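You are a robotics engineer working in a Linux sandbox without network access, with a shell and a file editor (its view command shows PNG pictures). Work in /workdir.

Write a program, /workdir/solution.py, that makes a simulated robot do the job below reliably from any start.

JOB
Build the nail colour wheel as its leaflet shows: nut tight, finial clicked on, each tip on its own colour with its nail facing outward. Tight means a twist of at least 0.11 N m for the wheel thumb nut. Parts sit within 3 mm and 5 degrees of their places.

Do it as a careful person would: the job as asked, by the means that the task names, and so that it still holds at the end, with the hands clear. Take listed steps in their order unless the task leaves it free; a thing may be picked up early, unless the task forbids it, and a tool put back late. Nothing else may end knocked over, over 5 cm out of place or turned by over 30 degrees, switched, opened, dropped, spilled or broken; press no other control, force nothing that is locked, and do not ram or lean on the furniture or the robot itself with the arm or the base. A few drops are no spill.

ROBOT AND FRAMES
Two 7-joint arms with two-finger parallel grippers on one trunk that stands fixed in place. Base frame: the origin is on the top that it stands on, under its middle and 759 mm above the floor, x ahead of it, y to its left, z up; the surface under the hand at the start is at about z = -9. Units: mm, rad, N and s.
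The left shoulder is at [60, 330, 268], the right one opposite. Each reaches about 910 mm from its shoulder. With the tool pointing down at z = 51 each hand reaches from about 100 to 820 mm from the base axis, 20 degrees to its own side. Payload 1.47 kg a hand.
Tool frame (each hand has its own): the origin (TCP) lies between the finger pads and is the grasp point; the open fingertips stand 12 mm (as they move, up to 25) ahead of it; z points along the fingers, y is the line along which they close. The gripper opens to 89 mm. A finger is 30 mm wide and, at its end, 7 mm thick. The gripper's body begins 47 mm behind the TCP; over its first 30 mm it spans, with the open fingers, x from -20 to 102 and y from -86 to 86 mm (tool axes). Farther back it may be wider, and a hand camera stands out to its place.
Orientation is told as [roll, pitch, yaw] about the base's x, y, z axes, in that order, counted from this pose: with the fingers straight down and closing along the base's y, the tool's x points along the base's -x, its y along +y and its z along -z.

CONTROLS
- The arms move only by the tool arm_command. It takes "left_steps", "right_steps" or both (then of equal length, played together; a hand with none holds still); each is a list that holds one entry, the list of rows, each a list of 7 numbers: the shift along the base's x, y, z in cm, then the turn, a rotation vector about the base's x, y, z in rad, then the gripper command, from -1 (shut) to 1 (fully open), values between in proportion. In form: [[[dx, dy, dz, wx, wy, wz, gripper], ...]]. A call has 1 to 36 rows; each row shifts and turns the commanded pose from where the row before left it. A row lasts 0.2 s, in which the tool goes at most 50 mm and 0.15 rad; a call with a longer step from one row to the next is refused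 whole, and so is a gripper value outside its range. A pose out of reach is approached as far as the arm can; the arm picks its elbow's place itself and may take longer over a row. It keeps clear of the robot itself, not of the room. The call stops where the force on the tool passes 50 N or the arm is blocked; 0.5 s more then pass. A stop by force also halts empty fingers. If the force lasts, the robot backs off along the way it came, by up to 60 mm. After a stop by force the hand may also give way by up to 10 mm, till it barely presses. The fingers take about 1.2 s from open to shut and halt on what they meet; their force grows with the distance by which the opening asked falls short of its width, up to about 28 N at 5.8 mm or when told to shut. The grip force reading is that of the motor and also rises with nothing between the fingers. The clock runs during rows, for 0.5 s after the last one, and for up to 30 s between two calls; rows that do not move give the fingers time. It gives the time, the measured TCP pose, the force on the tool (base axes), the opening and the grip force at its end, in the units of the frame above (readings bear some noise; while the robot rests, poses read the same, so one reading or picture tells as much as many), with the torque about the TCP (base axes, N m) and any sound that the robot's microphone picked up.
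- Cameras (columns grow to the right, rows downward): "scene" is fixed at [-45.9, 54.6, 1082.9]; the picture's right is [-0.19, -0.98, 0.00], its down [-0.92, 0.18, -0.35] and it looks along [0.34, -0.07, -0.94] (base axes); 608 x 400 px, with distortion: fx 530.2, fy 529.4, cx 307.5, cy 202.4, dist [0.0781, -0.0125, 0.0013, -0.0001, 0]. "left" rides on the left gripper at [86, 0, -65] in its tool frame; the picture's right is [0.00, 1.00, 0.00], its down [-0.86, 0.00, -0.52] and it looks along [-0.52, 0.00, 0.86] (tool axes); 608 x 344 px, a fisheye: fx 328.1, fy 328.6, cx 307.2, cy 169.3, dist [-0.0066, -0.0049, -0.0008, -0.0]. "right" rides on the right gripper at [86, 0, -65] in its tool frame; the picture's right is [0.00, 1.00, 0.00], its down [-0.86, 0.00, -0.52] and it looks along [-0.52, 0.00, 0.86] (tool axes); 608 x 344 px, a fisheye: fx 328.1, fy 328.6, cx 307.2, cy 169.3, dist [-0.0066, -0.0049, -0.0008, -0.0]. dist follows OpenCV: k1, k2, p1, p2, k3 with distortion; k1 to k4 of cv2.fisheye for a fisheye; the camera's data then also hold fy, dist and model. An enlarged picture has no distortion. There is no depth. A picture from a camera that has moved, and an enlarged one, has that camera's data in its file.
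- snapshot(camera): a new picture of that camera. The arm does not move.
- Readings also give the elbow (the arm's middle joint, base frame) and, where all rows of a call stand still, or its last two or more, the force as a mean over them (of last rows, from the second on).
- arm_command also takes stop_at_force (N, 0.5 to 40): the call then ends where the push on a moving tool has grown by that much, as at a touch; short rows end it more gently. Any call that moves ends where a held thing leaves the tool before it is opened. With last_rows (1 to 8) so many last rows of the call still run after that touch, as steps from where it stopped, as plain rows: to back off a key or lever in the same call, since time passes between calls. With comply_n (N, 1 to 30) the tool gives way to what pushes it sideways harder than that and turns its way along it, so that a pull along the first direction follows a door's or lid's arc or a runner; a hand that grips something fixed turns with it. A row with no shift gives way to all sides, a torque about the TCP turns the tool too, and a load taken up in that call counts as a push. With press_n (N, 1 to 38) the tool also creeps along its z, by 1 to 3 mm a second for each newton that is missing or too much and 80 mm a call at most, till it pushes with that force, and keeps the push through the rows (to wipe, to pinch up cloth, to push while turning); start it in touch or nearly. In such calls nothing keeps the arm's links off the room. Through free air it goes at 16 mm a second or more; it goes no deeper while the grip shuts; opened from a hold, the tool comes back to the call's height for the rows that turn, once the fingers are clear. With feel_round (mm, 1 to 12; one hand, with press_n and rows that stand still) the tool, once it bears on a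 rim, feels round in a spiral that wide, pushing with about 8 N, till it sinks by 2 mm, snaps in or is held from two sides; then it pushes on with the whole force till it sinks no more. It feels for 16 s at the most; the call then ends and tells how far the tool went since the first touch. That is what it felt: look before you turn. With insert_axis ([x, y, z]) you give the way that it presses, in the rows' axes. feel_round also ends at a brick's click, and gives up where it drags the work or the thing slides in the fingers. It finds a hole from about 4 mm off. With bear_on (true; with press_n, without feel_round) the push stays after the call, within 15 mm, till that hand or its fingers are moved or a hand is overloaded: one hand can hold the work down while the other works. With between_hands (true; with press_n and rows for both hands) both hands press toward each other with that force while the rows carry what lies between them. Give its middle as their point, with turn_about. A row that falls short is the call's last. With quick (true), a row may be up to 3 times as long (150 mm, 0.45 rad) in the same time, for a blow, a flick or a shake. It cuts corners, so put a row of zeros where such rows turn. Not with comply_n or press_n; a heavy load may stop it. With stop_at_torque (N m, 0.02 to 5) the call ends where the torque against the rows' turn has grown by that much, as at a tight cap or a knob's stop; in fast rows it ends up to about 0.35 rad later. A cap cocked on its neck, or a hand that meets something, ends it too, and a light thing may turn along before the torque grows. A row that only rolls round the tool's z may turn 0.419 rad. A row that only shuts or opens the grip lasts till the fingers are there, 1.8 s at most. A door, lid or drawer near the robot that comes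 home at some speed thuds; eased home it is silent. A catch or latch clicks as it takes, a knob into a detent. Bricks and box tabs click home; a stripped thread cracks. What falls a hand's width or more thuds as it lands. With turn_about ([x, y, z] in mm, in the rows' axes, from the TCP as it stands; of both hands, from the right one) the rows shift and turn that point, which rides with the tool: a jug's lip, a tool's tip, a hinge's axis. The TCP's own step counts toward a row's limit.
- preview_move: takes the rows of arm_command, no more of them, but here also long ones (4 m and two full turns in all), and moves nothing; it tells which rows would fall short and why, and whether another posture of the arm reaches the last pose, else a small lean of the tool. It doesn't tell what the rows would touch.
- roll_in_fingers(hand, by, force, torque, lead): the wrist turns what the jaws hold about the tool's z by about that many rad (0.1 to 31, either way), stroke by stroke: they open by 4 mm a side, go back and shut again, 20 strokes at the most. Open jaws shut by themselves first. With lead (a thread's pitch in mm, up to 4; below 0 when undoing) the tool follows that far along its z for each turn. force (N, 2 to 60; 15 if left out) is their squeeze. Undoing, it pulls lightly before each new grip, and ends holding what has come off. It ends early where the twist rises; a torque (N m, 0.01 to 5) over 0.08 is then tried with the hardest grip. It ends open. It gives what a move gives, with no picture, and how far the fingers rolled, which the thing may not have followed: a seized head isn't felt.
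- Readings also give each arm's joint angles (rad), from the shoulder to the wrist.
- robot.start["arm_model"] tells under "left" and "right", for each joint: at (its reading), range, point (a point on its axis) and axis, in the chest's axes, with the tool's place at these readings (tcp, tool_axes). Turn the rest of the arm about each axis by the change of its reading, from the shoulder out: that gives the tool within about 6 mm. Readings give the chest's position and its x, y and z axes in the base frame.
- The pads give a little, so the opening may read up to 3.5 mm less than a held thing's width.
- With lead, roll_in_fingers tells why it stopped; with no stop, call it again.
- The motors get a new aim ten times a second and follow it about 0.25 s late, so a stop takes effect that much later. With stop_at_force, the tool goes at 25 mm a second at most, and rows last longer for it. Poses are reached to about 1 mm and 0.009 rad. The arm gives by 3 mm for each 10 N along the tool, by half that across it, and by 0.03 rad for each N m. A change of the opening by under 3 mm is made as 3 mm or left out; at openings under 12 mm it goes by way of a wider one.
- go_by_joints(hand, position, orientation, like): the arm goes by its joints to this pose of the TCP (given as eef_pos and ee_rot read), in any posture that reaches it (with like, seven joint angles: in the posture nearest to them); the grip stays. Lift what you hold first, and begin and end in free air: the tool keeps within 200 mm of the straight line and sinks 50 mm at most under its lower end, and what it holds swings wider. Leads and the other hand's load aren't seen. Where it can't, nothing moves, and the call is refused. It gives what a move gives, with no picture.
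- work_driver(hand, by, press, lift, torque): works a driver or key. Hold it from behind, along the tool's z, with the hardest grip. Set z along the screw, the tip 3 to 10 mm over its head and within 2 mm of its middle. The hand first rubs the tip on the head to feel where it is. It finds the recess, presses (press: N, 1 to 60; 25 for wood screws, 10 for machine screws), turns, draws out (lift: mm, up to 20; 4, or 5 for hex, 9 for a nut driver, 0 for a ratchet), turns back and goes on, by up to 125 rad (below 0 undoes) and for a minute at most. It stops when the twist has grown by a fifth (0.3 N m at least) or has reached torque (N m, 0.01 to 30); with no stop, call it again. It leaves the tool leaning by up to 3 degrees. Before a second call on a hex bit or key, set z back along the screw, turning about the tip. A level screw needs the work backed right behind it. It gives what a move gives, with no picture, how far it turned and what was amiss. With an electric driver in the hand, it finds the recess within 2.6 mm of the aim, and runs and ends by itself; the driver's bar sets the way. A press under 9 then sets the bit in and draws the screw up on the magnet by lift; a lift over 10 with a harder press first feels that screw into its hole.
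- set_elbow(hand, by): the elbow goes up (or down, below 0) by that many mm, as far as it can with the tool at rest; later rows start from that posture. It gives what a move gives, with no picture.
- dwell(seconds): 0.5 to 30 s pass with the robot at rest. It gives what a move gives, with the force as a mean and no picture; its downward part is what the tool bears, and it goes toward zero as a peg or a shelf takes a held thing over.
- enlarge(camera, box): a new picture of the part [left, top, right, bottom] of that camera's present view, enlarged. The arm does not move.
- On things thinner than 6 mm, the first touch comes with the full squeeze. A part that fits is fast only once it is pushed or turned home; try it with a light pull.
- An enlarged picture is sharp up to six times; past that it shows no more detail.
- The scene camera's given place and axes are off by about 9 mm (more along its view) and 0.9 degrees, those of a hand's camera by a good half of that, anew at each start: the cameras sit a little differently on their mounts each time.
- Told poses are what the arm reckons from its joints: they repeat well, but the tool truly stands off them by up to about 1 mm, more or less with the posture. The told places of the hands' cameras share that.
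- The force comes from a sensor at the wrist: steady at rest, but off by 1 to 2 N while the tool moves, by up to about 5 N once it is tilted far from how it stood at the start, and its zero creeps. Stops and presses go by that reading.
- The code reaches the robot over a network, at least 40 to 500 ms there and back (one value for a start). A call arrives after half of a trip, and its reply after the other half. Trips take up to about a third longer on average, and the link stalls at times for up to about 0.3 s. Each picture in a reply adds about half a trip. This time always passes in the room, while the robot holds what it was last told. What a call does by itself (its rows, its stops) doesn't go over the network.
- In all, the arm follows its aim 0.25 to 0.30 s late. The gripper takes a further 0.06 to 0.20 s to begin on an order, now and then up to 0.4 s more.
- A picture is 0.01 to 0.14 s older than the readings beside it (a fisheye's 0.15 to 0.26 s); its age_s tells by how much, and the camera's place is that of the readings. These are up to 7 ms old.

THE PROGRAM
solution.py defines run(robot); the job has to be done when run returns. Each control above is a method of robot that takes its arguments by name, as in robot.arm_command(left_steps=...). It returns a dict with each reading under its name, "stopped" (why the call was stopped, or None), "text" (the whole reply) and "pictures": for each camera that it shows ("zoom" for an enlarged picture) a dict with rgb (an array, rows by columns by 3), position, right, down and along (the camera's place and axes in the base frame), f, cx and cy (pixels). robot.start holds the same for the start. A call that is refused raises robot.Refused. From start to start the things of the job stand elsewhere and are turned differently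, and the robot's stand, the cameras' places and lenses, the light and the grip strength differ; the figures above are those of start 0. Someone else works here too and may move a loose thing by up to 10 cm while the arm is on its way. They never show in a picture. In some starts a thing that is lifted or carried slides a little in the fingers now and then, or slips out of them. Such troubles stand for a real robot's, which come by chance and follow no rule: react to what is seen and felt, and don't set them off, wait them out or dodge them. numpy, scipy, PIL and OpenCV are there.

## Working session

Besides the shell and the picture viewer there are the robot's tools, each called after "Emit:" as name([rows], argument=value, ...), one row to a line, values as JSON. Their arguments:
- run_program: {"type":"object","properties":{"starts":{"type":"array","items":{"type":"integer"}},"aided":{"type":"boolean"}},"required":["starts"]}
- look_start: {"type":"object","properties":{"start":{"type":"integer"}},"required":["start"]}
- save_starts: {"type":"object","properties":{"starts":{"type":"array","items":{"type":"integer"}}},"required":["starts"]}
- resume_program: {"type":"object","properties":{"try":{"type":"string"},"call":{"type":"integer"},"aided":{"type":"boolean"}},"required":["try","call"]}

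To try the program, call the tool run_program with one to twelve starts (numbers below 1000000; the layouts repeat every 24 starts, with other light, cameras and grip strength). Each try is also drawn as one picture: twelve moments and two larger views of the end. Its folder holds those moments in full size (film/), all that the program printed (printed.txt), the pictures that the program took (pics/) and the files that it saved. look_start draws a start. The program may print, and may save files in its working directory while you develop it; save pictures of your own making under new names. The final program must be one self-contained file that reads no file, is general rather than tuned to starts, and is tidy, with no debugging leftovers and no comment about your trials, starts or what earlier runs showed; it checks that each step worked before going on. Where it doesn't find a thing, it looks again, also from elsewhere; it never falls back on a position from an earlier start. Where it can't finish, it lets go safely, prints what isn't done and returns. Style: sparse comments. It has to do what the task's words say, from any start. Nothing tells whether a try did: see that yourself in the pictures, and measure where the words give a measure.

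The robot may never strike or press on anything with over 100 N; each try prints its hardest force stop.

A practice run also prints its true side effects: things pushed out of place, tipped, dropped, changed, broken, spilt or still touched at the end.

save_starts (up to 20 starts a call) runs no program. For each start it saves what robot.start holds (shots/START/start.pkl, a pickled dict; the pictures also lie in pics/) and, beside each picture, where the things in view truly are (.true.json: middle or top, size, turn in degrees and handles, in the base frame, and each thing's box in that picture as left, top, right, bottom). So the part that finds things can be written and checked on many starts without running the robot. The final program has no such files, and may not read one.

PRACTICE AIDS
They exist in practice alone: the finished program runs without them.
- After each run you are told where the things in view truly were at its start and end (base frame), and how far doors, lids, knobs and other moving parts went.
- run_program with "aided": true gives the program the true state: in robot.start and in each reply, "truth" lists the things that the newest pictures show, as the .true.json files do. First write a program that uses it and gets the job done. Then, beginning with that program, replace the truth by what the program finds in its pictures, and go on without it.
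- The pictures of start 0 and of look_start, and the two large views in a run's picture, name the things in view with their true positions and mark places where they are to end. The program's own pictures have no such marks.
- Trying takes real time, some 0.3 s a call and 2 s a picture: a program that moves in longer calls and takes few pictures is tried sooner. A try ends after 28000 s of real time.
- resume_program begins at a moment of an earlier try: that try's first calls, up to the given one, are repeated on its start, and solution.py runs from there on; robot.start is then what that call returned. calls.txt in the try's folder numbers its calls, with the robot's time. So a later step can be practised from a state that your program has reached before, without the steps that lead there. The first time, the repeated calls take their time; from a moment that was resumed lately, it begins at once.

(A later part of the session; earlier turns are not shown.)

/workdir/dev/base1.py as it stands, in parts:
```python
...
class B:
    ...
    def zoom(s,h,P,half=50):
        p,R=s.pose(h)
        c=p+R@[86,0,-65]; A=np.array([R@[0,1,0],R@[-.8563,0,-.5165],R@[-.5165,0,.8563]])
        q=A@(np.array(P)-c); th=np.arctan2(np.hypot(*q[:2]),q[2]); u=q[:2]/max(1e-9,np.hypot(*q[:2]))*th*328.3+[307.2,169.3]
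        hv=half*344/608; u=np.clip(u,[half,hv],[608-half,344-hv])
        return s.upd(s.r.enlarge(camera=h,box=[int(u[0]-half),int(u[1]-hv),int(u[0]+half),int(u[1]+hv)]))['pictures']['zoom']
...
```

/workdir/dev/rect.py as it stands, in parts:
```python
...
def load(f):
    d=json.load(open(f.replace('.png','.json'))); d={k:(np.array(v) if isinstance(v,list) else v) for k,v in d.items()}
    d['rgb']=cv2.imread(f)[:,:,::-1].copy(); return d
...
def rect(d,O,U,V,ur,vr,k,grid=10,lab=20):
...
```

Emit:
run_program(starts=[15], aided=true)

```text
start 15: the program ran to its end; ended at 72 s after 350 calls; force stops 0; side effects: none; picture: runs/013_start15/film.png
truly, at the start (base frame, mm): wheel foot middle [241.0, -43.0, 46.0], turned -2.0 degrees; wheel collar middle [254.0, -213.0, 14.0], turned -119.0 degrees; shade wheel middle [198.0, 189.0, 10.0], turned 18.0 degrees; shade tip middle [265.0, -258.0, 24.0], turned -81.0 degrees; shade tip middle [379.0, -513.0, 16.0], turned 139.0 degrees; shade tip middle [440.0, -299.0, 24.0], turned 78.0 degrees; shade tip middle [373.0, -378.0, 24.0], turned -159.0 degrees; shade tip middle [300.0, -233.0, 24.0], turned -97.0 degrees; shade tip middle [467.0, -401.0, 24.0], turned -134.0 degrees; shade tip middle [310.0, -313.0, 24.0], turned -77.0 degrees; shade tip middle [357.0, -338.0, 24.0], turned 4.0 degrees; shade tip middle [223.0, -466.0, 16.0], turned -161.0 degrees; shade tip middle [312.0, -167.0, 24.0], turned -107.0 degrees; wheel thumb nut middle [275.0, 66.0, 7.0], turned -78.0 degrees; wheel finial middle [401.0, -230.0, 11.0], turned -150.0 degrees; colour wheel leaflet middle [528.0, 10.0, 124.0], turned -77.0 degrees
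truly, at the end (base frame, mm): wheel foot middle [329.0, -61.0, 46.0], turned 59.0 degrees; wheel collar middle [254.0, -213.0, 14.0], turned -119.0 degrees; shade wheel middle [198.0, 189.0, 10.0], turned 18.0 degrees; shade tip middle [265.0, -258.0, 24.0], turned -81.0 degrees; shade tip middle [379.0, -513.0, 16.0], turned 139.0 degrees; shade tip middle [440.0, -299.0, 24.0], turned 78.0 degrees; shade tip middle [373.0, -378.0, 24.0], turned -159.0 degrees; shade tip middle [300.0, -233.0, 24.0], turned -97.0 degrees; shade tip middle [467.0, -401.0, 24.0], turned -134.0 degrees; shade tip middle [310.0, -313.0, 24.0], turned -77.0 degrees; shade tip middle [357.0, -338.0, 24.0], turned 4.0 degrees; shade tip middle [223.0, -466.0, 16.0], turned -161.0 degrees; shade tip middle [312.0, -167.0, 24.0], turned -107.0 degrees; wheel thumb nut middle [275.0, 66.0, 7.0], turned -78.0 degrees; wheel finial middle [398.0, -227.0, 11.0], turned 158.0 degrees; client towel middle [510.0, -586.0, 21.0], its own corners [[426.0, -650.0, -6.0], [527.0, -558.0, -6.0], [645.0, -518.0, -6.0], [414.0, -629.0, 20.0]], 19% lying open
foot t 14.7 [241.8, -44.8, 75.5] [0.004, 0.002, 2.998] F [-0.1, 0.2, -12.9] M [-0.03, -0.02, -0.01] gap 7.9 28.1
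   >> stopped in row 4 (right hand): F; 
   truth [('l foot', [329.0, -61.0, 46.0], 59.0, 0)]
[-0.007, -0.265, 0.007, 2.023, 0.002, 1.388, -0.002]
z 20
110 B B B B B B B B B B B B B   row 2, 3 (row 2: the arm would meet the robot's body; short by 17.0 mm and 0.0 ra
130 B B J2 B J2 J2 J2 J2 J2 B J2 B B   row 3 (row 3: joint 2, 4 at its end (1 is at the shoulder); short by 91.0 mm and 
150 B B J2 J2 J2 J2 J2 J2 J2 J2 J2 B B   row 3 (row 3: joint 2, 4 at its end (1 is at the shoulder); short by 65.0 mm and 
170 B J4 J2 J2 J2 J2 J2 J2 J2 J2 J2 J2 B   row 3 (row 3: joint 2, 4 at its end (1 is at the shoulder); short by 23.0 mm and 
190 B J4 . . . . . . . . . . .  
210 . . . . . . . . . . . . .  
240 . . . . . . . . . . . . .  
270 . . . . . . . . . . . . .  
300 . . . . . . . . . . . . .  
330 . . . . . . . . . . . . .  
690 . . . . . . . . . . . . .  
710 J7 ? ? ? ? ? ? ? ? ? ? ? J1   row 2 (row 2: the arm is stretched; short by 10.0 mm and 0.0 rad; another posture
720 J1 ? ? ? ? ? ? ? ? ? ? ? J1   row 2, 3 (row 2: the arm is stretched; short by 20.0 mm and 0.0 rad; another post
z 150
110 B B B B B B B B B B B B B  
130 B B . B . . . . . B . B B  
150 B B . . . . . . . . . . B  
170 B . . . . . . . . . . . B  
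190 . . . . . . . . . . . . .  
210 . . . . . . . . . . . . .  
240 . . . . . . . . . . . . .  
270 . . . . . . . . . . . . .  
300 . . . . . . . . . . . . .  
330 . . . . . . . . . . . . .  
690 . . . . . . . . . . . . .  
710 J7 ? ? ? ? ? ? ? ? ? ? ? J1  
720 J1 ? ? ? ? ? ? ? ? ? ? ? J1  
94.62758421897888
```

```bash
cd /workdir
mkdir -p dev/src; cat > dev/collect.py <<'E'
import numpy as np, json, pickle, time, cv2
from scipy.spatial.transform import Rotation as Rot
R0=np.diag([-1.,1,-1])
def rpy(r,p,y): return Rot.from_euler('xyz',[r,p,y]).as_matrix()@R0
SH={'left':np.array([60,330.]),'right':np.array([60,-330.])}
class A:
    def __init__(s,robot,h):
        s.r=robot;s.h=h;s.side=1 if h=='left' else -1;s.last=robot.start
        p=np.array(s.last[h+'_eef_pos']);d=p[:2]-SH[h];az=np.arctan2(d[1],d[0]);psi=-az-np.pi
        q=s.last[h+'_joint angles'][6]*s.side; psi+=2*np.pi*round((q-psi)/2/np.pi)
        s.c=np.array([az,np.hypot(*d),p[2],psi,0.]); s.g=1.
    def pose(s,c): return np.array([*(SH[s.h]+c[1]*np.array([np.cos(c[0]),np.sin(c[0])])),c[2]]),rpy(0,c[4],c[0]+c[3]+np.pi)
    def polar(s,p,psi,pitch):
        d=np.array(p[:2])-SH[s.h]; return np.array([np.arctan2(d[1],d[0]),np.hypot(*d),p[2],psi,pitch])
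    def go(s,c):
        c=np.array(c,float); d=c-s.c
        n=int(max(np.linalg.norm([d[0]*max(c[1],s.c[1]),d[1],d[2]])/46,np.hypot(d[0]+d[3],d[4])/.14))+1
        P=[s.pose(s.c+d*i/n) for i in range(n+1)]
        rows=[[*map(float,(b[0]-a[0])/10),*map(float,Rot.from_matrix(b[1]@a[1].T).as_rotvec()),s.g] for a,b in zip(P,P[1:])]+[[0,0,0,0,0,0,s.g]]*2
        for i in range(0,len(rows),36): s.last=s.r.arm_command(**{s.h+'_steps':[rows[i:i+36]]})
        s.c=c; e=np.linalg.norm(P[-1][0]-s.last[s.h+'_eef_pos'])
        if e>3 or s.last['stopped']: print('SHORT',s.h,np.round(c,2),round(e),s.last['stopped'],s.last[s.h+'_joint angles'])
        return e<3
def sweep(robot):
    arms=[A(robot,'left'),A(robot,'right')]
    for a in arms: c=a.c.copy();c[2]=370;a.go(c)
    for a in sorted(arms,key=lambda a:-a.side*a.c[0]): a.go([a.side*1.4,430,370,-a.side*np.pi/2,0.54])
    for a in arms:
        for az in np.radians([80,55,30,5,-20,-45,-70]):
            a.go([a.side*az,430,360,-a.side*np.pi/2,0.54])
            for box in([0,0,344,344],[264,0,608,344]): robot.enlarge(camera=a.h,box=box)
        a.go([a.side*1.4,430,370,-a.side*np.pi/2,0.54])
    return arms
E
cat dev/collect.py > solution.py; cat >> solution.py <<'E'
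def run(robot):
    t=time.time()
    arms=sweep(robot)
    r=robot.snapshot(camera='scene'); json.dump(r['truth'],open('truth.json','w'))
    print([a.last[a.h+'_joint angles'] for a in arms],time.time()-t)
E
```

```text
(no output)
```

Emit:
run_program(starts=[32], aided=true)

```text
start 32: the program ran to its end; ended at 55 s after 49 calls; force stops 0; side effects: none; picture: runs/014_start32/film.png
truly, at the start (base frame, mm): wheel foot middle [401.0, -256.0, 52.0], turned -42.0 degrees; wheel collar middle [333.0, -328.0, 20.0], turned -125.0 degrees; shade wheel middle [156.0, -142.0, 16.0], turned -45.0 degrees; shade tip middle [394.0, -461.0, 6.0], turned -54.0 degrees; shade tip middle [710.0, -617.0, 22.0], turned 29.0 degrees; shade tip middle [585.0, -411.0, 30.0], turned 23.0 degrees; shade tip middle [245.0, -344.0, 6.0], turned -40.0 degrees; shade tip middle [495.0, -407.0, 30.0], turned 169.0 degrees; shade tip middle [474.0, -475.0, 30.0], turned -86.0 degrees; shade tip middle [564.0, -473.0, 30.0], turned 168.0 degrees; shade tip middle [374.0, -344.0, 30.0], turned -157.0 degrees; shade tip middle [517.0, -566.0, 6.0], turned -29.0 degrees; shade tip middle [334.0, -418.0, 6.0], turned -35.0 degrees; wheel thumb nut middle [281.0, -214.0, 13.0], turned -153.0 degrees; wheel finial middle [359.0, -47.0, 9.0], turned -107.0 degrees; colour wheel leaflet middle [634.0, -180.0, 130.0], turned -40.0 degrees
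truly, at the end (base frame, mm): wheel foot middle [401.0, -256.0, 52.0], turned -42.0 degrees; wheel collar middle [333.0, -328.0, 20.0], turned -125.0 degrees; shade wheel middle [156.0, -142.0, 16.0], turned -45.0 degrees; shade tip middle [394.0, -461.0, 6.0], turned -54.0 degrees; shade tip middle [710.0, -617.0, 22.0], turned 29.0 degrees; shade tip middle [585.0, -411.0, 30.0], turned 23.0 degrees; shade tip middle [245.0, -344.0, 6.0], turned -40.0 degrees; shade tip middle [495.0, -407.0, 30.0], turned 169.0 degrees; shade tip middle [474.0, -475.0, 30.0], turned -86.0 degrees; shade tip middle [564.0, -473.0, 30.0], turned 168.0 degrees; shade tip middle [374.0, -344.0, 30.0], turned -157.0 degrees; shade tip middle [517.0, -566.0, 6.0], turned -29.0 degrees; shade tip middle [334.0, -418.0, 6.0], turned -35.0 degrees; wheel thumb nut middle [281.0, -214.0, 13.0], turned -153.0 degrees; wheel finial middle [359.0, -47.0, 9.0], turned -107.0 degrees
[[-0.489, -0.237, -1.059, 1.827, 0.328, 1.511, -1.726], [-0.173, -0.49, -1.208, 1.84, 0.086, 1.459, -1.527]] 50.58449125289917
```

```bash
cd /workdir; R=$(ls -d runs/* | tail -1); python3 - $R <<'E'
import sys,glob;sys.path.insert(0,'dev')
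from rect import *
z=sorted(glob.glob(sys.argv[1]+'/pics/*zoom.png'))
for f in z[:2]: d=load(f); print(d['rgb'].shape,d['f'],d['cx'],d['cy'],d['along'])
r=lambda f:cv2.imread(f)
cv2.imwrite('/tmp/m.png',np.vstack([np.hstack([r(z[18]),r(z[19])]),np.hstack([r(z[22]),r(z[23])])]))
E
```

```text
(608, 608, 3) 324.8 557.3 297.0 [-5.e-04  2.e-04 -1.e+00]
(608, 608, 3) 333.9 60.4 297.1 [-5.e-04  2.e-04 -1.e+00]
```

View /tmp/m.png

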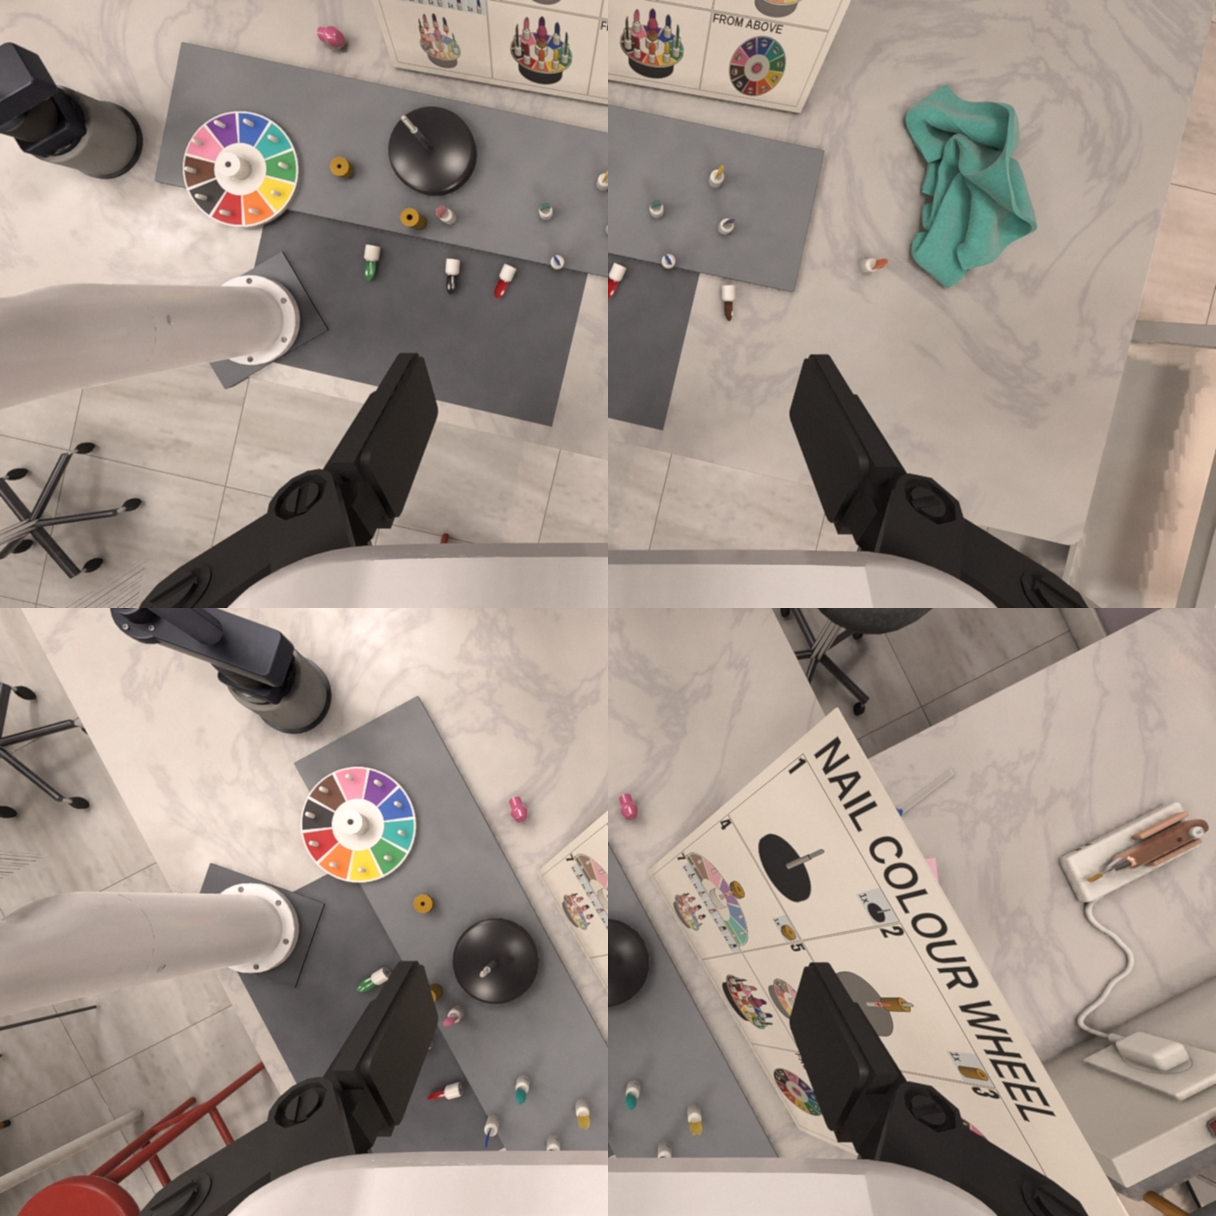

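```bash
cd /workdir; sed -i 's/for box in(\[0,0,344,344\],\[264,0,608,344\])/for box in([45,0,320,275],[292,0,567,275])/' dev/collect.py; cat dev/collect.py > solution.py; cat >> solution.py <<'E'
def run(robot):
    arms=sweep(robot)
    r=robot.snapshot(camera='scene'); json.dump([robot.start['truth'],r['truth']],open('truth.json','w'))
E
```

```text
(no output)
```

Emit:
run_program(starts=[24,25,26,27,28,29,30,31,32,33,34,35], aided=true)

```text
start 24: the program ran to its end; ended at 58 s after 49 calls; force stops 0; side effects: none; picture: runs/015_start24/film.png
truly, at the start (base frame, mm): wheel foot middle [414.0, -269.0, 51.0], turned -52.0 degrees; wheel collar middle [302.0, -351.0, 7.0], turned -37.0 degrees; shade wheel middle [191.0, -100.0, 15.0], turned 133.0 degrees; shade tip middle [722.0, -409.0, 29.0], turned 3.0 degrees; shade tip middle [736.0, -595.0, 21.0], turned 41.0 degrees; shade tip middle [386.0, -440.0, 5.0], turned -44.0 degrees; shade tip middle [697.0, -444.0, 29.0], turned 93.0 degrees; shade tip middle [625.0, -453.0, 29.0], turned 79.0 degrees; shade tip middle [798.0, -386.0, 5.0], turned 149.0 degrees; shade tip middle [503.0, -608.0, 21.0], turned -33.0 degrees; shade tip middle [728.0, -474.0, 29.0], turned -40.0 degrees; shade tip middle [560.0, -576.0, 21.0], turned 153.0 degrees; shade tip middle [481.0, -406.0, 29.0], turned 133.0 degrees; wheel thumb nut middle [271.0, -205.0, 11.0], turned -79.0 degrees; wheel finial middle [331.0, -128.0, 16.0], turned 148.0 degrees; colour wheel leaflet middle [546.0, -73.0, 129.0], turned -42.0 degrees
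truly, at the end (base frame, mm): wheel foot middle [414.0, -269.0, 51.0], turned -52.0 degrees; wheel collar middle [302.0, -351.0, 7.0], turned -37.0 degrees; shade wheel middle [191.0, -100.0, 15.0], turned 133.0 degrees; shade tip middle [722.0, -409.0, 29.0], turned 3.0 degrees; shade tip middle [736.0, -595.0, 21.0], turned 41.0 degrees; shade tip middle [386.0, -440.0, 5.0], turned -44.0 degrees; shade tip middle [697.0, -444.0, 29.0], turned 93.0 degrees; shade tip middle [625.0, -453.0, 29.0], turned 79.0 degrees; shade tip middle [798.0, -386.0, 5.0], turned 149.0 degrees; shade tip middle [503.0, -608.0, 21.0], turned -33.0 degrees; shade tip middle [728.0, -474.0, 29.0], turned -40.0 degrees; shade tip middle [560.0, -576.0, 21.0], turned 153.0 degrees; shade tip middle [481.0, -406.0, 29.0], turned 133.0 degrees; wheel thumb nut middle [271.0, -205.0, 11.0], turned -79.0 degrees; wheel finial middle [331.0, -128.0, 16.0], turned 148.0 degrees

start 25: the program ran to its end; ended at 72 s after 49 calls; force stops 0; side effects: none; picture: runs/015_start25/film.png
truly, at the start (base frame, mm): wheel foot middle [514.0, 343.0, 48.0], turned -105.0 degrees; wheel collar middle [362.0, 122.0, 16.0], turned -40.0 degrees; shade wheel middle [261.0, 71.0, 12.0], turned 42.0 degrees; shade tip middle [609.0, 427.0, 26.0], turned 18.0 degrees; shade tip middle [766.0, 449.0, 26.0], turned -112.0 degrees; shade tip middle [606.0, 519.0, 26.0], turned 180.0 degrees; shade tip middle [552.0, 198.0, 18.0], turned 85.0 degrees; shade tip middle [658.0, 245.0, 2.0], turned 46.0 degrees; shade tip middle [720.0, 554.0, 26.0], turned -146.0 degrees; shade tip middle [777.0, 336.0, 18.0], turned 136.0 degrees; shade tip middle [457.0, 237.0, 26.0],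 turned 157.0 degrees; shade tip middle [763.0, 358.0, 2.0], turned 73.0 degrees; shade tip middle [595.0, 251.0, 26.0], turned -35.0 degrees; wheel thumb nut middle [516.0, 169.0, 5.0], turned -119.0 degrees; wheel finial middle [336.0, 241.0, 13.0], turned 59.0 degrees; colour wheel leaflet middle [403.0, 521.0, 126.0], turned 42.0 degrees
truly, at the end (base frame, mm): wheel foot middle [514.0, 343.0, 48.0], turned -105.0 degrees; wheel collar middle [362.0, 122.0, 16.0], turned -40.0 degrees; shade wheel middle [261.0, 71.0, 12.0], turned 42.0 degrees; shade tip middle [609.0, 427.0, 26.0], turned 18.0 degrees; shade tip middle [766.0, 449.0, 26.0], turned -112.0 degrees; shade tip middle [606.0, 519.0, 26.0], turned 180.0 degrees; shade tip middle [552.0, 198.0, 18.0], turned 85.0 degrees; shade tip middle [658.0, 245.0, 2.0], turned 46.0 degrees; shade tip middle [720.0, 554.0, 26.0], turned -146.0 degrees; shade tip middle [777.0, 336.0, 18.0], turned 136.0 degrees; shade tip middle [457.0, 237.0, 26.0], turned 157.0 degrees; shade tip middle [763.0, 358.0, 2.0], turned 73.0 degrees; shade tip middle [595.0, 251.0, 26.0], turned -35.0 degrees; wheel thumb nut middle [516.0, 169.0, 5.0], turned -119.0 degrees; wheel finial middle [336.0, 241.0, 13.0], turned 59.0 degrees; nail drill bit middle [166.0, 875.0, 20.0], turned to -0.0 degrees (shut 0.0, open 360.0)
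truly, parts that move: nail drill bit turns from 0 (shut) to 360 (open) degrees: -0 at the start, -0 to -0 on the way, -0 at the end

start 26: the program ran to its end; ended at 66 s after 49 calls; force stops 0; side effects: none; picture: runs/015_start26/film.png
truly, at the start (base frame, mm): wheel foot middle [340.0, -334.0, 46.0], turned 52.0 degrees; wheel collar middle [324.0, -185.0, 14.0], turned 134.0 degrees; shade wheel middle [150.0, -107.0, 10.0], turned -93.0 degrees; shade tip middle [640.0, -346.0, 15.0], turned 73.0 degrees; shade tip middle [690.0, -635.0, 15.0], turned 107.0 degrees; shade tip middle [727.0, -450.0, 23.0], turned 179.0 degrees; shade tip middle [513.0, -352.0, 23.0], turned -102.0 degrees; shade tip middle [677.0, -409.0, 23.0], turned 169.0 degrees; shade tip middle [471.0, -405.0, 23.0], turned 166.0 degrees; shade tip middle [590.0, -525.0, 23.0], turned -128.0 degrees; shade tip middle [441.0, -368.0, 23.0], turned -17.0 degrees; shade tip middle [499.0, -582.0, -1.0], turned -34.0 degrees; shade tip middle [469.0, -290.0, 23.0], turned 104.0 degrees; wheel thumb nut middle [257.0, -274.0, -1.0], turned 60.0 degrees; wheel finial middle [360.0, -158.0, 10.0], turned -69.0 degrees; colour wheel leaflet middle [558.0, -74.0, 123.0], turned -51.0 degrees
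truly, at the end (base frame, mm): wheel foot middle [340.0, -334.0, 46.0], turned 52.0 degrees; wheel collar middle [324.0, -185.0, 14.0], turned 134.0 degrees; shade wheel middle [150.0, -107.0, 10.0], turned -93.0 degrees; shade tip middle [640.0, -346.0, 15.0], turned 73.0 degrees; shade tip middle [690.0, -635.0, 15.0], turned 107.0 degrees; shade tip middle [727.0, -450.0, 23.0], turned 179.0 degrees; shade tip middle [513.0, -352.0, 23.0], turned -102.0 degrees; shade tip middle [677.0, -409.0, 23.0], turned 169.0 degrees; shade tip middle [471.0, -405.0, 23.0], turned 166.0 degrees; shade tip middle [590.0, -525.0, 23.0], turned -128.0 degrees; shade tip middle [441.0, -368.0, 23.0], turned -17.0 degrees; shade tip middle [499.0, -582.0, -1.0], turned -34.0 degrees; shade tip middle [469.0, -290.0, 23.0], turned 104.0 degrees; wheel thumb nut middle [257.0, -274.0, -1.0], turned 60.0 degrees; wheel finial middle [360.0, -158.0, 10.0], turned -69.0 degrees

start 27: the program ran to its end; ended at 58 s after 49 calls; force stops 0; side effects: none; picture: runs/015_start27/film.png
truly, at the start (base frame, mm): wheel foot middle [340.0, 321.0, 53.0], turned -102.0 degrees; wheel collar middle [335.0, 420.0, 21.0], turned -15.0 degrees; shade wheel middle [311.0, 602.0, 17.0], turned -120.0 degrees; shade tip middle [350.0, 67.0, 30.0], turned -166.0 degrees; shade tip middle [64.0, -48.0, 22.0], turned -158.0 degrees; shade tip middle [285.0, -3.0, 30.0], turned 171.0 degrees; shade tip middle [396.0, 0.0, 6.0], turned -105.0 degrees; shade tip middle [276.0, 97.0, 30.0], turned 102.0 degrees; shade tip middle [199.0, 192.0, 30.0], turned 168.0 degrees; shade tip middle [93.0, 68.0, 22.0], turned 125.0 degrees; shade tip middle [208.0, 141.0, 30.0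], turned 104.0 degrees; shade tip middle [200.0, -103.0, 22.0], turned 77.0 degrees; shade tip middle [232.0, 181.0, 30.0], turned -128.0 degrees; wheel thumb nut middle [233.0, 325.0, 13.0], turned -76.0 degrees; wheel finial middle [436.0, 460.0, 18.0], turned -141.0 degrees; colour wheel leaflet middle [556.0, 248.0, 130.0], turned -104.0 degrees
truly, at the end (base frame, mm): wheel foot middle [340.0, 321.0, 53.0], turned -102.0 degrees; wheel collar middle [335.0, 420.0, 21.0], turned -15.0 degrees; shade wheel middle [311.0, 602.0, 17.0], turned -120.0 degrees; shade tip middle [350.0, 67.0, 30.0], turned -166.0 degrees; shade tip middle [64.0, -48.0, 22.0], turned -158.0 degrees; shade tip middle [285.0, -3.0, 30.0], turned 171.0 degrees; shade tip middle [396.0, 0.0, 6.0], turned -105.0 degrees; shade tip middle [276.0, 97.0, 30.0], turned 102.0 degrees; shade tip middle [199.0, 192.0, 30.0], turned 168.0 degrees; shade tip middle [93.0, 68.0, 22.0], turned 125.0 degrees; shade tip middle [208.0, 141.0, 30.0], turned 104.0 degrees; shade tip middle [200.0, -103.0, 22.0], turned 77.0 degrees; shade tip middle [232.0, 181.0, 30.0], turned -128.0 degrees; wheel thumb nut middle [233.0, 325.0, 13.0], turned -76.0 degrees; wheel finial middle [436.0, 460.0, 18.0], turned -141.0 degrees

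start 28: the program ran to its end; ended at 66 s after 49 calls; force stops 0; side effects: none; picture: runs/015_start28/film.png
truly, at the start (base frame, mm): wheel foot middle [394.0, -196.0, 51.0], turned -32.0 degrees; wheel collar middle [393.0, -303.0, 19.0], turned 153.0 degrees; shade wheel middle [171.0, -89.0, 15.0], turned -122.0 degrees; shade tip middle [519.0, -376.0, 29.0], turned -140.0 degrees; shade tip middle [569.0, -513.0, 21.0], turned 66.0 degrees; shade tip middle [710.0, -343.0, 29.0], turned 12.0 degrees; shade tip middle [599.0, -369.0, 29.0], turned -105.0 degrees; shade tip middle [394.0, -383.0, 5.0], turned 144.0 degrees; shade tip middle [344.0, -288.0, 29.0], turned -162.0 degrees; shade tip middle [621.0, -470.0, 29.0], turned -14.0 degrees; shade tip middle [466.0, -345.0, 29.0], turned -52.0 degrees; shade tip middle [605.0, -598.0, 21.0], turned -7.0 degrees; shade tip middle [724.0, -254.0, 5.0], turned -38.0 degrees; wheel thumb nut middle [487.0, -279.0, 12.0], turned 78.0 degrees; wheel finial middle [446.0, -116.0, 8.0], turned -173.0 degrees; colour wheel leaflet middle [540.0, -20.0, 129.0], turned -31.0 degrees
truly, at the end (base frame, mm): wheel foot middle [394.0, -196.0, 51.0], turned -32.0 degrees; wheel collar middle [393.0, -303.0, 19.0], turned 153.0 degrees; shade wheel middle [171.0, -89.0, 15.0], turned -122.0 degrees; shade tip middle [519.0, -376.0, 29.0], turned -140.0 degrees; shade tip middle [569.0, -513.0, 21.0], turned 66.0 degrees; shade tip middle [710.0, -343.0, 29.0], turned 12.0 degrees; shade tip middle [599.0, -369.0, 29.0], turned -105.0 degrees; shade tip middle [394.0, -383.0, 5.0], turned 144.0 degrees; shade tip middle [344.0, -288.0, 29.0], turned -162.0 degrees; shade tip middle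 [621.0, -470.0, 29.0], turned -14.0 degrees; shade tip middle [466.0, -345.0, 29.0], turned -52.0 degrees; shade tip middle [605.0, -598.0, 21.0], turned -7.0 degrees; shade tip middle [724.0, -254.0, 5.0], turned -38.0 degrees; wheel thumb nut middle [487.0, -279.0, 12.0], turned 78.0 degrees; wheel finial middle [446.0, -116.0, 8.0], turned -173.0 degrees

start 29: the program ran to its end; ended at 80 s after 49 calls; force stops 0; side effects: none; picture: runs/015_start29/film.png
truly, at the start (base frame, mm): wheel foot middle [282.0, 389.0, 48.0], turned -169.0 degrees; wheel collar middle [254.0, 575.0, 16.0], turned 37.0 degrees; shade wheel middle [225.0, 721.0, 12.0], turned 126.0 degrees; shade tip middle [362.0, 163.0, 26.0], turned 79.0 degrees; shade tip middle [149.0, -50.0, 18.0], turned -105.0 degrees; shade tip middle [182.0, 313.0, 26.0], turned -128.0 degrees; shade tip middle [201.0, 205.0, 26.0], turned -111.0 degrees; shade tip middle [168.0, 443.0, 26.0], turned 167.0 degrees; shade tip middle [275.0, 37.0, 26.0], turned -92.0 degrees; shade tip middle [105.0, 104.0, 18.0], turned 149.0 degrees; shade tip middle [302.0, 70.0, 26.0], turned -101.0 degrees; shade tip middle [6.0, 98.0, 18.0], turned 127.0 degrees; shade tip middle [250.0, 261.0, 26.0], turned -42.0 degrees; wheel thumb nut middle [213.0, 504.0, 9.0], turned -71.0 degrees; wheel finial middle [315.0, 507.0, 13.0], turned 51.0 degrees; client towel middle [344.0, -160.0, 23.0], its own corners [[248.0, -206.0, -4.0], [366.0, -137.0, -4.0], [490.0, -122.0, -4.0], [241.0, -183.0, 22.0]], 19% lying open
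truly, at the end (base frame, mm): wheel foot middle [282.0, 389.0, 48.0], turned -169.0 degrees; wheel collar middle [254.0, 575.0, 16.0], turned 37.0 degrees; shade wheel middle [225.0, 721.0, 12.0], turned 126.0 degrees; shade tip middle [362.0, 163.0, 26.0], turned 79.0 degrees; shade tip middle [149.0, -50.0, 18.0], turned -105.0 degrees; shade tip middle [182.0, 313.0, 26.0], turned -128.0 degrees; shade tip middle [201.0, 205.0, 26.0], turned -111.0 degrees; shade tip middle [168.0, 443.0, 26.0], turned 167.0 degrees; shade tip middle [275.0, 37.0, 26.0], turned -92.0 degrees; shade tip middle [105.0, 104.0, 18.0], turned 149.0 degrees; shade tip middle [302.0, 70.0, 26.0], turned -101.0 degrees; shade tip middle [6.0, 98.0, 18.0], turned 127.0 degrees; shade tip middle [250.0, 261.0, 26.0], turned -42.0 degrees; wheel thumb nut middle [213.0, 504.0, 9.0], turned -71.0 degrees; wheel finial middle [315.0, 507.0, 13.0], turned 51.0 degrees

start 30: the program ran to its end; ended at 60 s after 49 calls; force stops 0; side effects: none; picture: runs/015_start30/film.png
truly, at the start (base frame, mm): wheel foot middle [594.0, 315.0, 55.0], turned -149.0 degrees; wheel collar middle [506.0, 390.0, 23.0], turned -2.0 degrees; shade wheel middle [768.0, 501.0, 19.0], turned 35.0 degrees; shade tip middle [481.0, 270.0, 32.0], turned 63.0 degrees; shade tip middle [207.0, 133.0, 24.0], turned -94.0 degrees; shade tip middle [419.0, 308.0, 32.0], turned 67.0 degrees; shade tip middle [376.0, 179.0, 32.0], turned -39.0 degrees; shade tip middle [604.0, 432.0, 32.0], turned 19.0 degrees; shade tip middle [323.0, 143.0, 32.0], turned 35.0 degrees; shade tip middle [232.0, 292.0, 8.0], turned 31.0 degrees; shade tip middle [454.0, 319.0, 32.0], turned -72.0 degrees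; shade tip middle [185.0, 309.0, 24.0], turned -21.0 degrees; shade tip middle [554.0, 416.0, 32.0], turned 163.0 degrees; wheel thumb nut middle [622.0, 489.0, 12.0], turned -150.0 degrees; wheel finial middle [747.0, 339.0, 19.0], turned -161.0 degrees; colour wheel leaflet middle [658.0, 122.0, 132.0], turned -148.0 degrees
truly, at the end (base frame, mm): wheel foot middle [594.0, 315.0, 55.0], turned -149.0 degrees; wheel collar middle [506.0, 390.0, 23.0], turned -2.0 degrees; shade wheel middle [768.0, 501.0, 19.0], turned 35.0 degrees; shade tip middle [481.0, 270.0, 32.0], turned 63.0 degrees; shade tip middle [207.0, 133.0, 24.0], turned -94.0 degrees; shade tip middle [419.0, 308.0, 32.0], turned 67.0 degrees; shade tip middle [376.0, 179.0, 32.0], turned -39.0 degrees; shade tip middle [604.0, 432.0, 32.0], turned 19.0 degrees; shade tip middle [323.0, 143.0, 32.0], turned 35.0 degrees; shade tip middle [232.0, 292.0, 8.0], turned 31.0 degrees; shade tip middle [454.0, 319.0, 32.0], turned -72.0 degrees; shade tip middle [185.0, 309.0, 24.0], turned -21.0 degrees; shade tip middle [554.0, 416.0, 32.0], turned 163.0 degrees; wheel thumb nut middle [622.0, 489.0, 12.0], turned -150.0 degrees; wheel finial middle [747.0, 339.0, 19.0], turned -161.0 degrees

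start 31: the program ran to its end; ended at 58 s after 49 calls; force stops 0; side effects: none; picture: runs/015_start31/film.png
truly, at the start (base frame, mm): wheel foot middle [333.0, -361.0, 50.0], turned -11.0 degrees; wheel collar middle [271.0, -243.0, 19.0], turned -174.0 degrees; shade wheel middle [137.0, -106.0, 15.0], turned -39.0 degrees; shade tip middle [697.0, -409.0, 29.0], turned 99.0 degrees; shade tip middle [520.0, -595.0, 21.0], turned 114.0 degrees; shade tip middle [661.0, -368.0, 29.0], turned -92.0 degrees; shade tip middle [403.0, -240.0, 29.0], turned 136.0 degrees; shade tip middle [561.0, -365.0, 29.0], turned 28.0 degrees; shade tip middle [490.0, -359.0, 29.0], turned 34.0 degrees; shade tip middle [689.0, -561.0, 21.0], turned 2.0 degrees; shade tip middle [475.0, -396.0, 29.0], turned -59.0 degrees; shade tip middle [490.0, -628.0, 21.0], turned 165.0 degrees; shade tip middle [597.0, -339.0, 29.0], turned -101.0 degrees; wheel thumb nut middle [329.0, -192.0, 11.0], turned 5.0 degrees; wheel finial middle [418.0, -126.0, 8.0], turned 83.0 degrees; colour wheel leaflet middle [493.0, -38.0, 128.0], turned -36.0 degrees
truly, at the end (base frame, mm): wheel foot middle [333.0, -361.0, 50.0], turned -11.0 degrees; wheel collar middle [271.0, -243.0, 19.0], turned -174.0 degrees; shade wheel middle [137.0, -106.0, 15.0], turned -39.0 degrees; shade tip middle [697.0, -409.0, 29.0], turned 99.0 degrees; shade tip middle [520.0, -595.0, 21.0], turned 114.0 degrees; shade tip middle [661.0, -368.0, 29.0], turned -92.0 degrees; shade tip middle [403.0, -240.0, 29.0], turned 136.0 degrees; shade tip middle [561.0, -365.0, 29.0], turned 28.0 degrees; shade tip middle [490.0, -359.0, 29.0], turned 34.0 degrees; shade tip middle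 [689.0, -561.0, 21.0], turned 2.0 degrees; shade tip middle [475.0, -396.0, 29.0], turned -59.0 degrees; shade tip middle [490.0, -628.0, 21.0], turned 165.0 degrees; shade tip middle [597.0, -339.0, 29.0], turned -101.0 degrees; wheel thumb nut middle [329.0, -192.0, 11.0], turned 5.0 degrees; wheel finial middle [418.0, -126.0, 8.0], turned 83.0 degrees

start 32: the program ran to its end; ended at 55 s after 49 calls; force stops 0; side effects: none; picture: runs/015_start32/film.png
truly, at the start (base frame, mm): wheel foot middle [401.0, -256.0, 52.0], turned -42.0 degrees; wheel collar middle [333.0, -328.0, 20.0], turned -125.0 degrees; shade wheel middle [156.0, -142.0, 16.0], turned -45.0 degrees; shade tip middle [394.0, -461.0, 6.0], turned -54.0 degrees; shade tip middle [710.0, -617.0, 22.0], turned 29.0 degrees; shade tip middle [585.0, -411.0, 30.0], turned 23.0 degrees; shade tip middle [245.0, -344.0, 6.0], turned -40.0 degrees; shade tip middle [495.0, -407.0, 30.0], turned 169.0 degrees; shade tip middle [474.0, -475.0, 30.0], turned -86.0 degrees; shade tip middle [564.0, -473.0, 30.0], turned 168.0 degrees; shade tip middle [374.0, -344.0, 30.0], turned -157.0 degrees; shade tip middle [517.0, -566.0, 6.0], turned -29.0 degrees; shade tip middle [334.0, -418.0, 6.0], turned -35.0 degrees; wheel thumb nut middle [281.0, -214.0, 13.0], turned -153.0 degrees; wheel finial middle [359.0, -47.0, 9.0], turned -107.0 degrees; colour wheel leaflet middle [634.0, -180.0, 130.0], turned -40.0 degrees
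truly, at the end (base frame, mm): wheel foot middle [401.0, -256.0, 52.0], turned -42.0 degrees; wheel collar middle [333.0, -328.0, 20.0], turned -125.0 degrees; shade wheel middle [156.0, -142.0, 16.0], turned -45.0 degrees; shade tip middle [394.0, -461.0, 6.0], turned -54.0 degrees; shade tip middle [710.0, -617.0, 22.0], turned 29.0 degrees; shade tip middle [585.0, -411.0, 30.0], turned 23.0 degrees; shade tip middle [245.0, -344.0, 6.0], turned -40.0 degrees; shade tip middle [495.0, -407.0, 30.0], turned 169.0 degrees; shade tip middle [474.0, -475.0, 30.0], turned -86.0 degrees; shade tip middle [564.0, -473.0, 30.0], turned 168.0 degrees; shade tip middle [374.0, -344.0, 30.0], turned -157.0 degrees; shade tip middle [517.0, -566.0, 6.0], turned -29.0 degrees; shade tip middle [334.0, -418.0, 6.0], turned -35.0 degrees; wheel thumb nut middle [281.0, -214.0, 13.0], turned -153.0 degrees; wheel finial middle [359.0, -47.0, 9.0], turned -107.0 degrees

start 33: the program ran to its end; ended at 54 s after 49 calls; force stops 0; side effects: none; picture: runs/015_start33/film.png
truly, at the start (base frame, mm): wheel foot middle [382.0, 281.0, 55.0], turned 155.0 degrees; wheel collar middle [461.0, 459.0, 11.0], turned 34.0 degrees; shade wheel middle [607.0, 505.0, 19.0], turned -87.0 degrees; shade tip middle [88.0, 6.0, 9.0], turned 132.0 degrees; shade tip middle [128.0, 182.0, 9.0], turned -141.0 degrees; shade tip middle [248.0, 177.0, 33.0], turned 96.0 degrees; shade tip middle [472.0, 362.0, 33.0], turned 156.0 degrees; shade tip middle [236.0, 285.0, 9.0], turned 38.0 degrees; shade tip middle [220.0, -44.0, 33.0], turned 141.0 degrees; shade tip middle [214.0, 131.0, 33.0], turned 52.0 degrees; shade tip middle [249.0, 36.0, 33.0], turned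 166.0 degrees; shade tip middle [51.0, 151.0, 25.0], turned -166.0 degrees; shade tip middle [176.0, -19.0, 33.0], turned -176.0 degrees; wheel thumb nut middle [527.0, 362.0, 15.0], turned -139.0 degrees; wheel finial middle [522.0, 300.0, 20.0], turned 120.0 degrees; colour wheel leaflet middle [576.0, 82.0, 133.0], turned -142.0 degrees
truly, at the end (base frame, mm): wheel foot middle [382.0, 281.0, 55.0], turned 155.0 degrees; wheel collar middle [461.0, 459.0, 11.0], turned 34.0 degrees; shade wheel middle [607.0, 505.0, 19.0], turned -87.0 degrees; shade tip middle [88.0, 6.0, 9.0], turned 132.0 degrees; shade tip middle [128.0, 182.0, 9.0], turned -141.0 degrees; shade tip middle [248.0, 177.0, 33.0], turned 96.0 degrees; shade tip middle [472.0, 362.0, 33.0], turned 156.0 degrees; shade tip middle [236.0, 285.0, 9.0], turned 38.0 degrees; shade tip middle [220.0, -44.0, 33.0], turned 141.0 degrees; shade tip middle [214.0, 131.0, 33.0], turned 52.0 degrees; shade tip middle [249.0, 36.0, 33.0], turned 166.0 degrees; shade tip middle [51.0, 151.0, 25.0], turned -166.0 degrees; shade tip middle [176.0, -19.0, 33.0], turned -176.0 degrees; wheel thumb nut middle [527.0, 362.0, 15.0], turned -139.0 degrees; wheel finial middle [522.0, 300.0, 20.0], turned 120.0 degrees

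start 34: the program ran to its end; ended at 59 s after 49 calls; force stops 0; side effects: none; picture: runs/015_start34/film.png
truly, at the start (base frame, mm): wheel foot middle [306.0, 361.0, 50.0], turned 50.0 degrees; wheel collar middle [431.0, 387.0, 18.0], turned -66.0 degrees; shade wheel middle [556.0, 565.0, 14.0], turned 16.0 degrees; shade tip middle [196.0, -24.0, 28.0], turned -167.0 degrees; shade tip middle [53.0, 213.0, 20.0], turned 45.0 degrees; shade tip middle [229.0, 288.0, 28.0], turned 138.0 degrees; shade tip middle [183.0, 64.0, 28.0], turned 88.0 degrees; shade tip middle [128.0, 47.0, 28.0], turned 164.0 degrees; shade tip middle [219.0, 15.0, 28.0], turned -98.0 degrees; shade tip middle [142.0, 153.0, 28.0], turned -161.0 degrees; shade tip middle [187.0, 235.0, 28.0], turned -68.0 degrees; shade tip middle [228.0, 144.0, 28.0], turned 116.0 degrees; wheel thumb nut middle [337.0, 235.0, 11.0], turned 14.0 degrees; wheel finial middle [376.0, 128.0, 7.0], turned -100.0 degrees; colour wheel leaflet middle [564.0, 168.0, 128.0], turned -130.0 degrees; wheel board middle [374.0, 314.0, -1.0], turned -131.0 degrees
truly, at the end (base frame, mm): wheel foot middle [306.0, 361.0, 50.0], turned 50.0 degrees; wheel collar middle [431.0, 387.0, 18.0], turned -66.0 degrees; shade wheel middle [556.0, 565.0, 14.0], turned 16.0 degrees; shade tip middle [196.0, -24.0, 28.0], turned -167.0 degrees; shade tip middle [53.0, 213.0, 20.0], turned 45.0 degrees; shade tip middle [229.0, 288.0, 28.0], turned 138.0 degrees; shade tip middle [183.0, 64.0, 28.0], turned 88.0 degrees; shade tip middle [128.0, 47.0, 28.0], turned 164.0 degrees; shade tip middle [219.0, 15.0, 28.0], turned -98.0 degrees; shade tip middle [142.0, 153.0, 28.0], turned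 -161.0 degrees; shade tip middle [187.0, 235.0, 28.0], turned -68.0 degrees; shade tip middle [-22.0, 131.0, 20.0], turned 178.0 degrees; shade tip middle [228.0, 144.0, 28.0], turned 116.0 degrees; wheel thumb nut middle [337.0, 235.0, 11.0], turned 14.0 degrees; wheel finial middle [376.0, 128.0, 7.0], turned -100.0 degrees

start 35: the program ran to its end; ended at 57 s after 49 calls; force stops 0; side effects: none; picture: runs/015_start35/film.png
truly, at the start (base frame, mm): wheel foot middle [243.0, 395.0, 47.0], turned 64.0 degrees; wheel collar middle [249.0, 540.0, 15.0], turned 80.0 degrees; shade wheel middle [282.0, 681.0, 11.0], turned -116.0 degrees; shade tip middle [257.0, 207.0, 25.0], turned -102.0 degrees; shade tip middle [106.0, -42.0, 17.0], turned 57.0 degrees; shade tip middle [221.0, 224.0, 25.0], turned -8.0 degrees; shade tip middle [244.0, 160.0, 25.0], turned -47.0 degrees; shade tip middle [386.0, 105.0, 25.0], turned 108.0 degrees; shade tip middle [379.0, 43.0, 25.0], turned -100.0 degrees; shade tip middle [154.0, -38.0, 17.0], turned -145.0 degrees; shade tip middle [305.0, 262.0, 25.0], turned 89.0 degrees; shade tip middle [43.0, 119.0, 17.0], turned -158.0 degrees; shade tip middle [442.0, 13.0, 1.0], turned 94.0 degrees; wheel thumb nut middle [264.0, 281.0, 8.0], turned -32.0 degrees; wheel finial middle [394.0, 258.0, 12.0], turned -8.0 degrees; colour wheel leaflet middle [548.0, 355.0, 125.0], turned -97.0 degrees
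truly, at the end (base frame, mm): wheel foot middle [243.0, 395.0, 47.0], turned 64.0 degrees; wheel collar middle [249.0, 540.0, 15.0], turned 80.0 degrees; shade wheel middle [282.0, 681.0, 11.0], turned -116.0 degrees; shade tip middle [257.0, 207.0, 25.0], turned -102.0 degrees; shade tip middle [106.0, -42.0, 17.0], turned 57.0 degrees; shade tip middle [221.0, 224.0, 25.0], turned -8.0 degrees; shade tip middle [244.0, 160.0, 25.0], turned -47.0 degrees; shade tip middle [386.0, 105.0, 25.0], turned 108.0 degrees; shade tip middle [379.0, 43.0, 25.0], turned -100.0 degrees; shade tip middle [154.0, -38.0, 17.0], turned -145.0 degrees; shade tip middle [305.0, 262.0, 25.0], turned 89.0 degrees; shade tip middle [43.0, 119.0, 17.0], turned -158.0 degrees; shade tip middle [442.0, 13.0, 1.0], turned 94.0 degrees; wheel thumb nut middle [264.0, 281.0, 8.0], turned -32.0 degrees; wheel finial middle [394.0, 258.0, 12.0], turned -8.0 degrees
```

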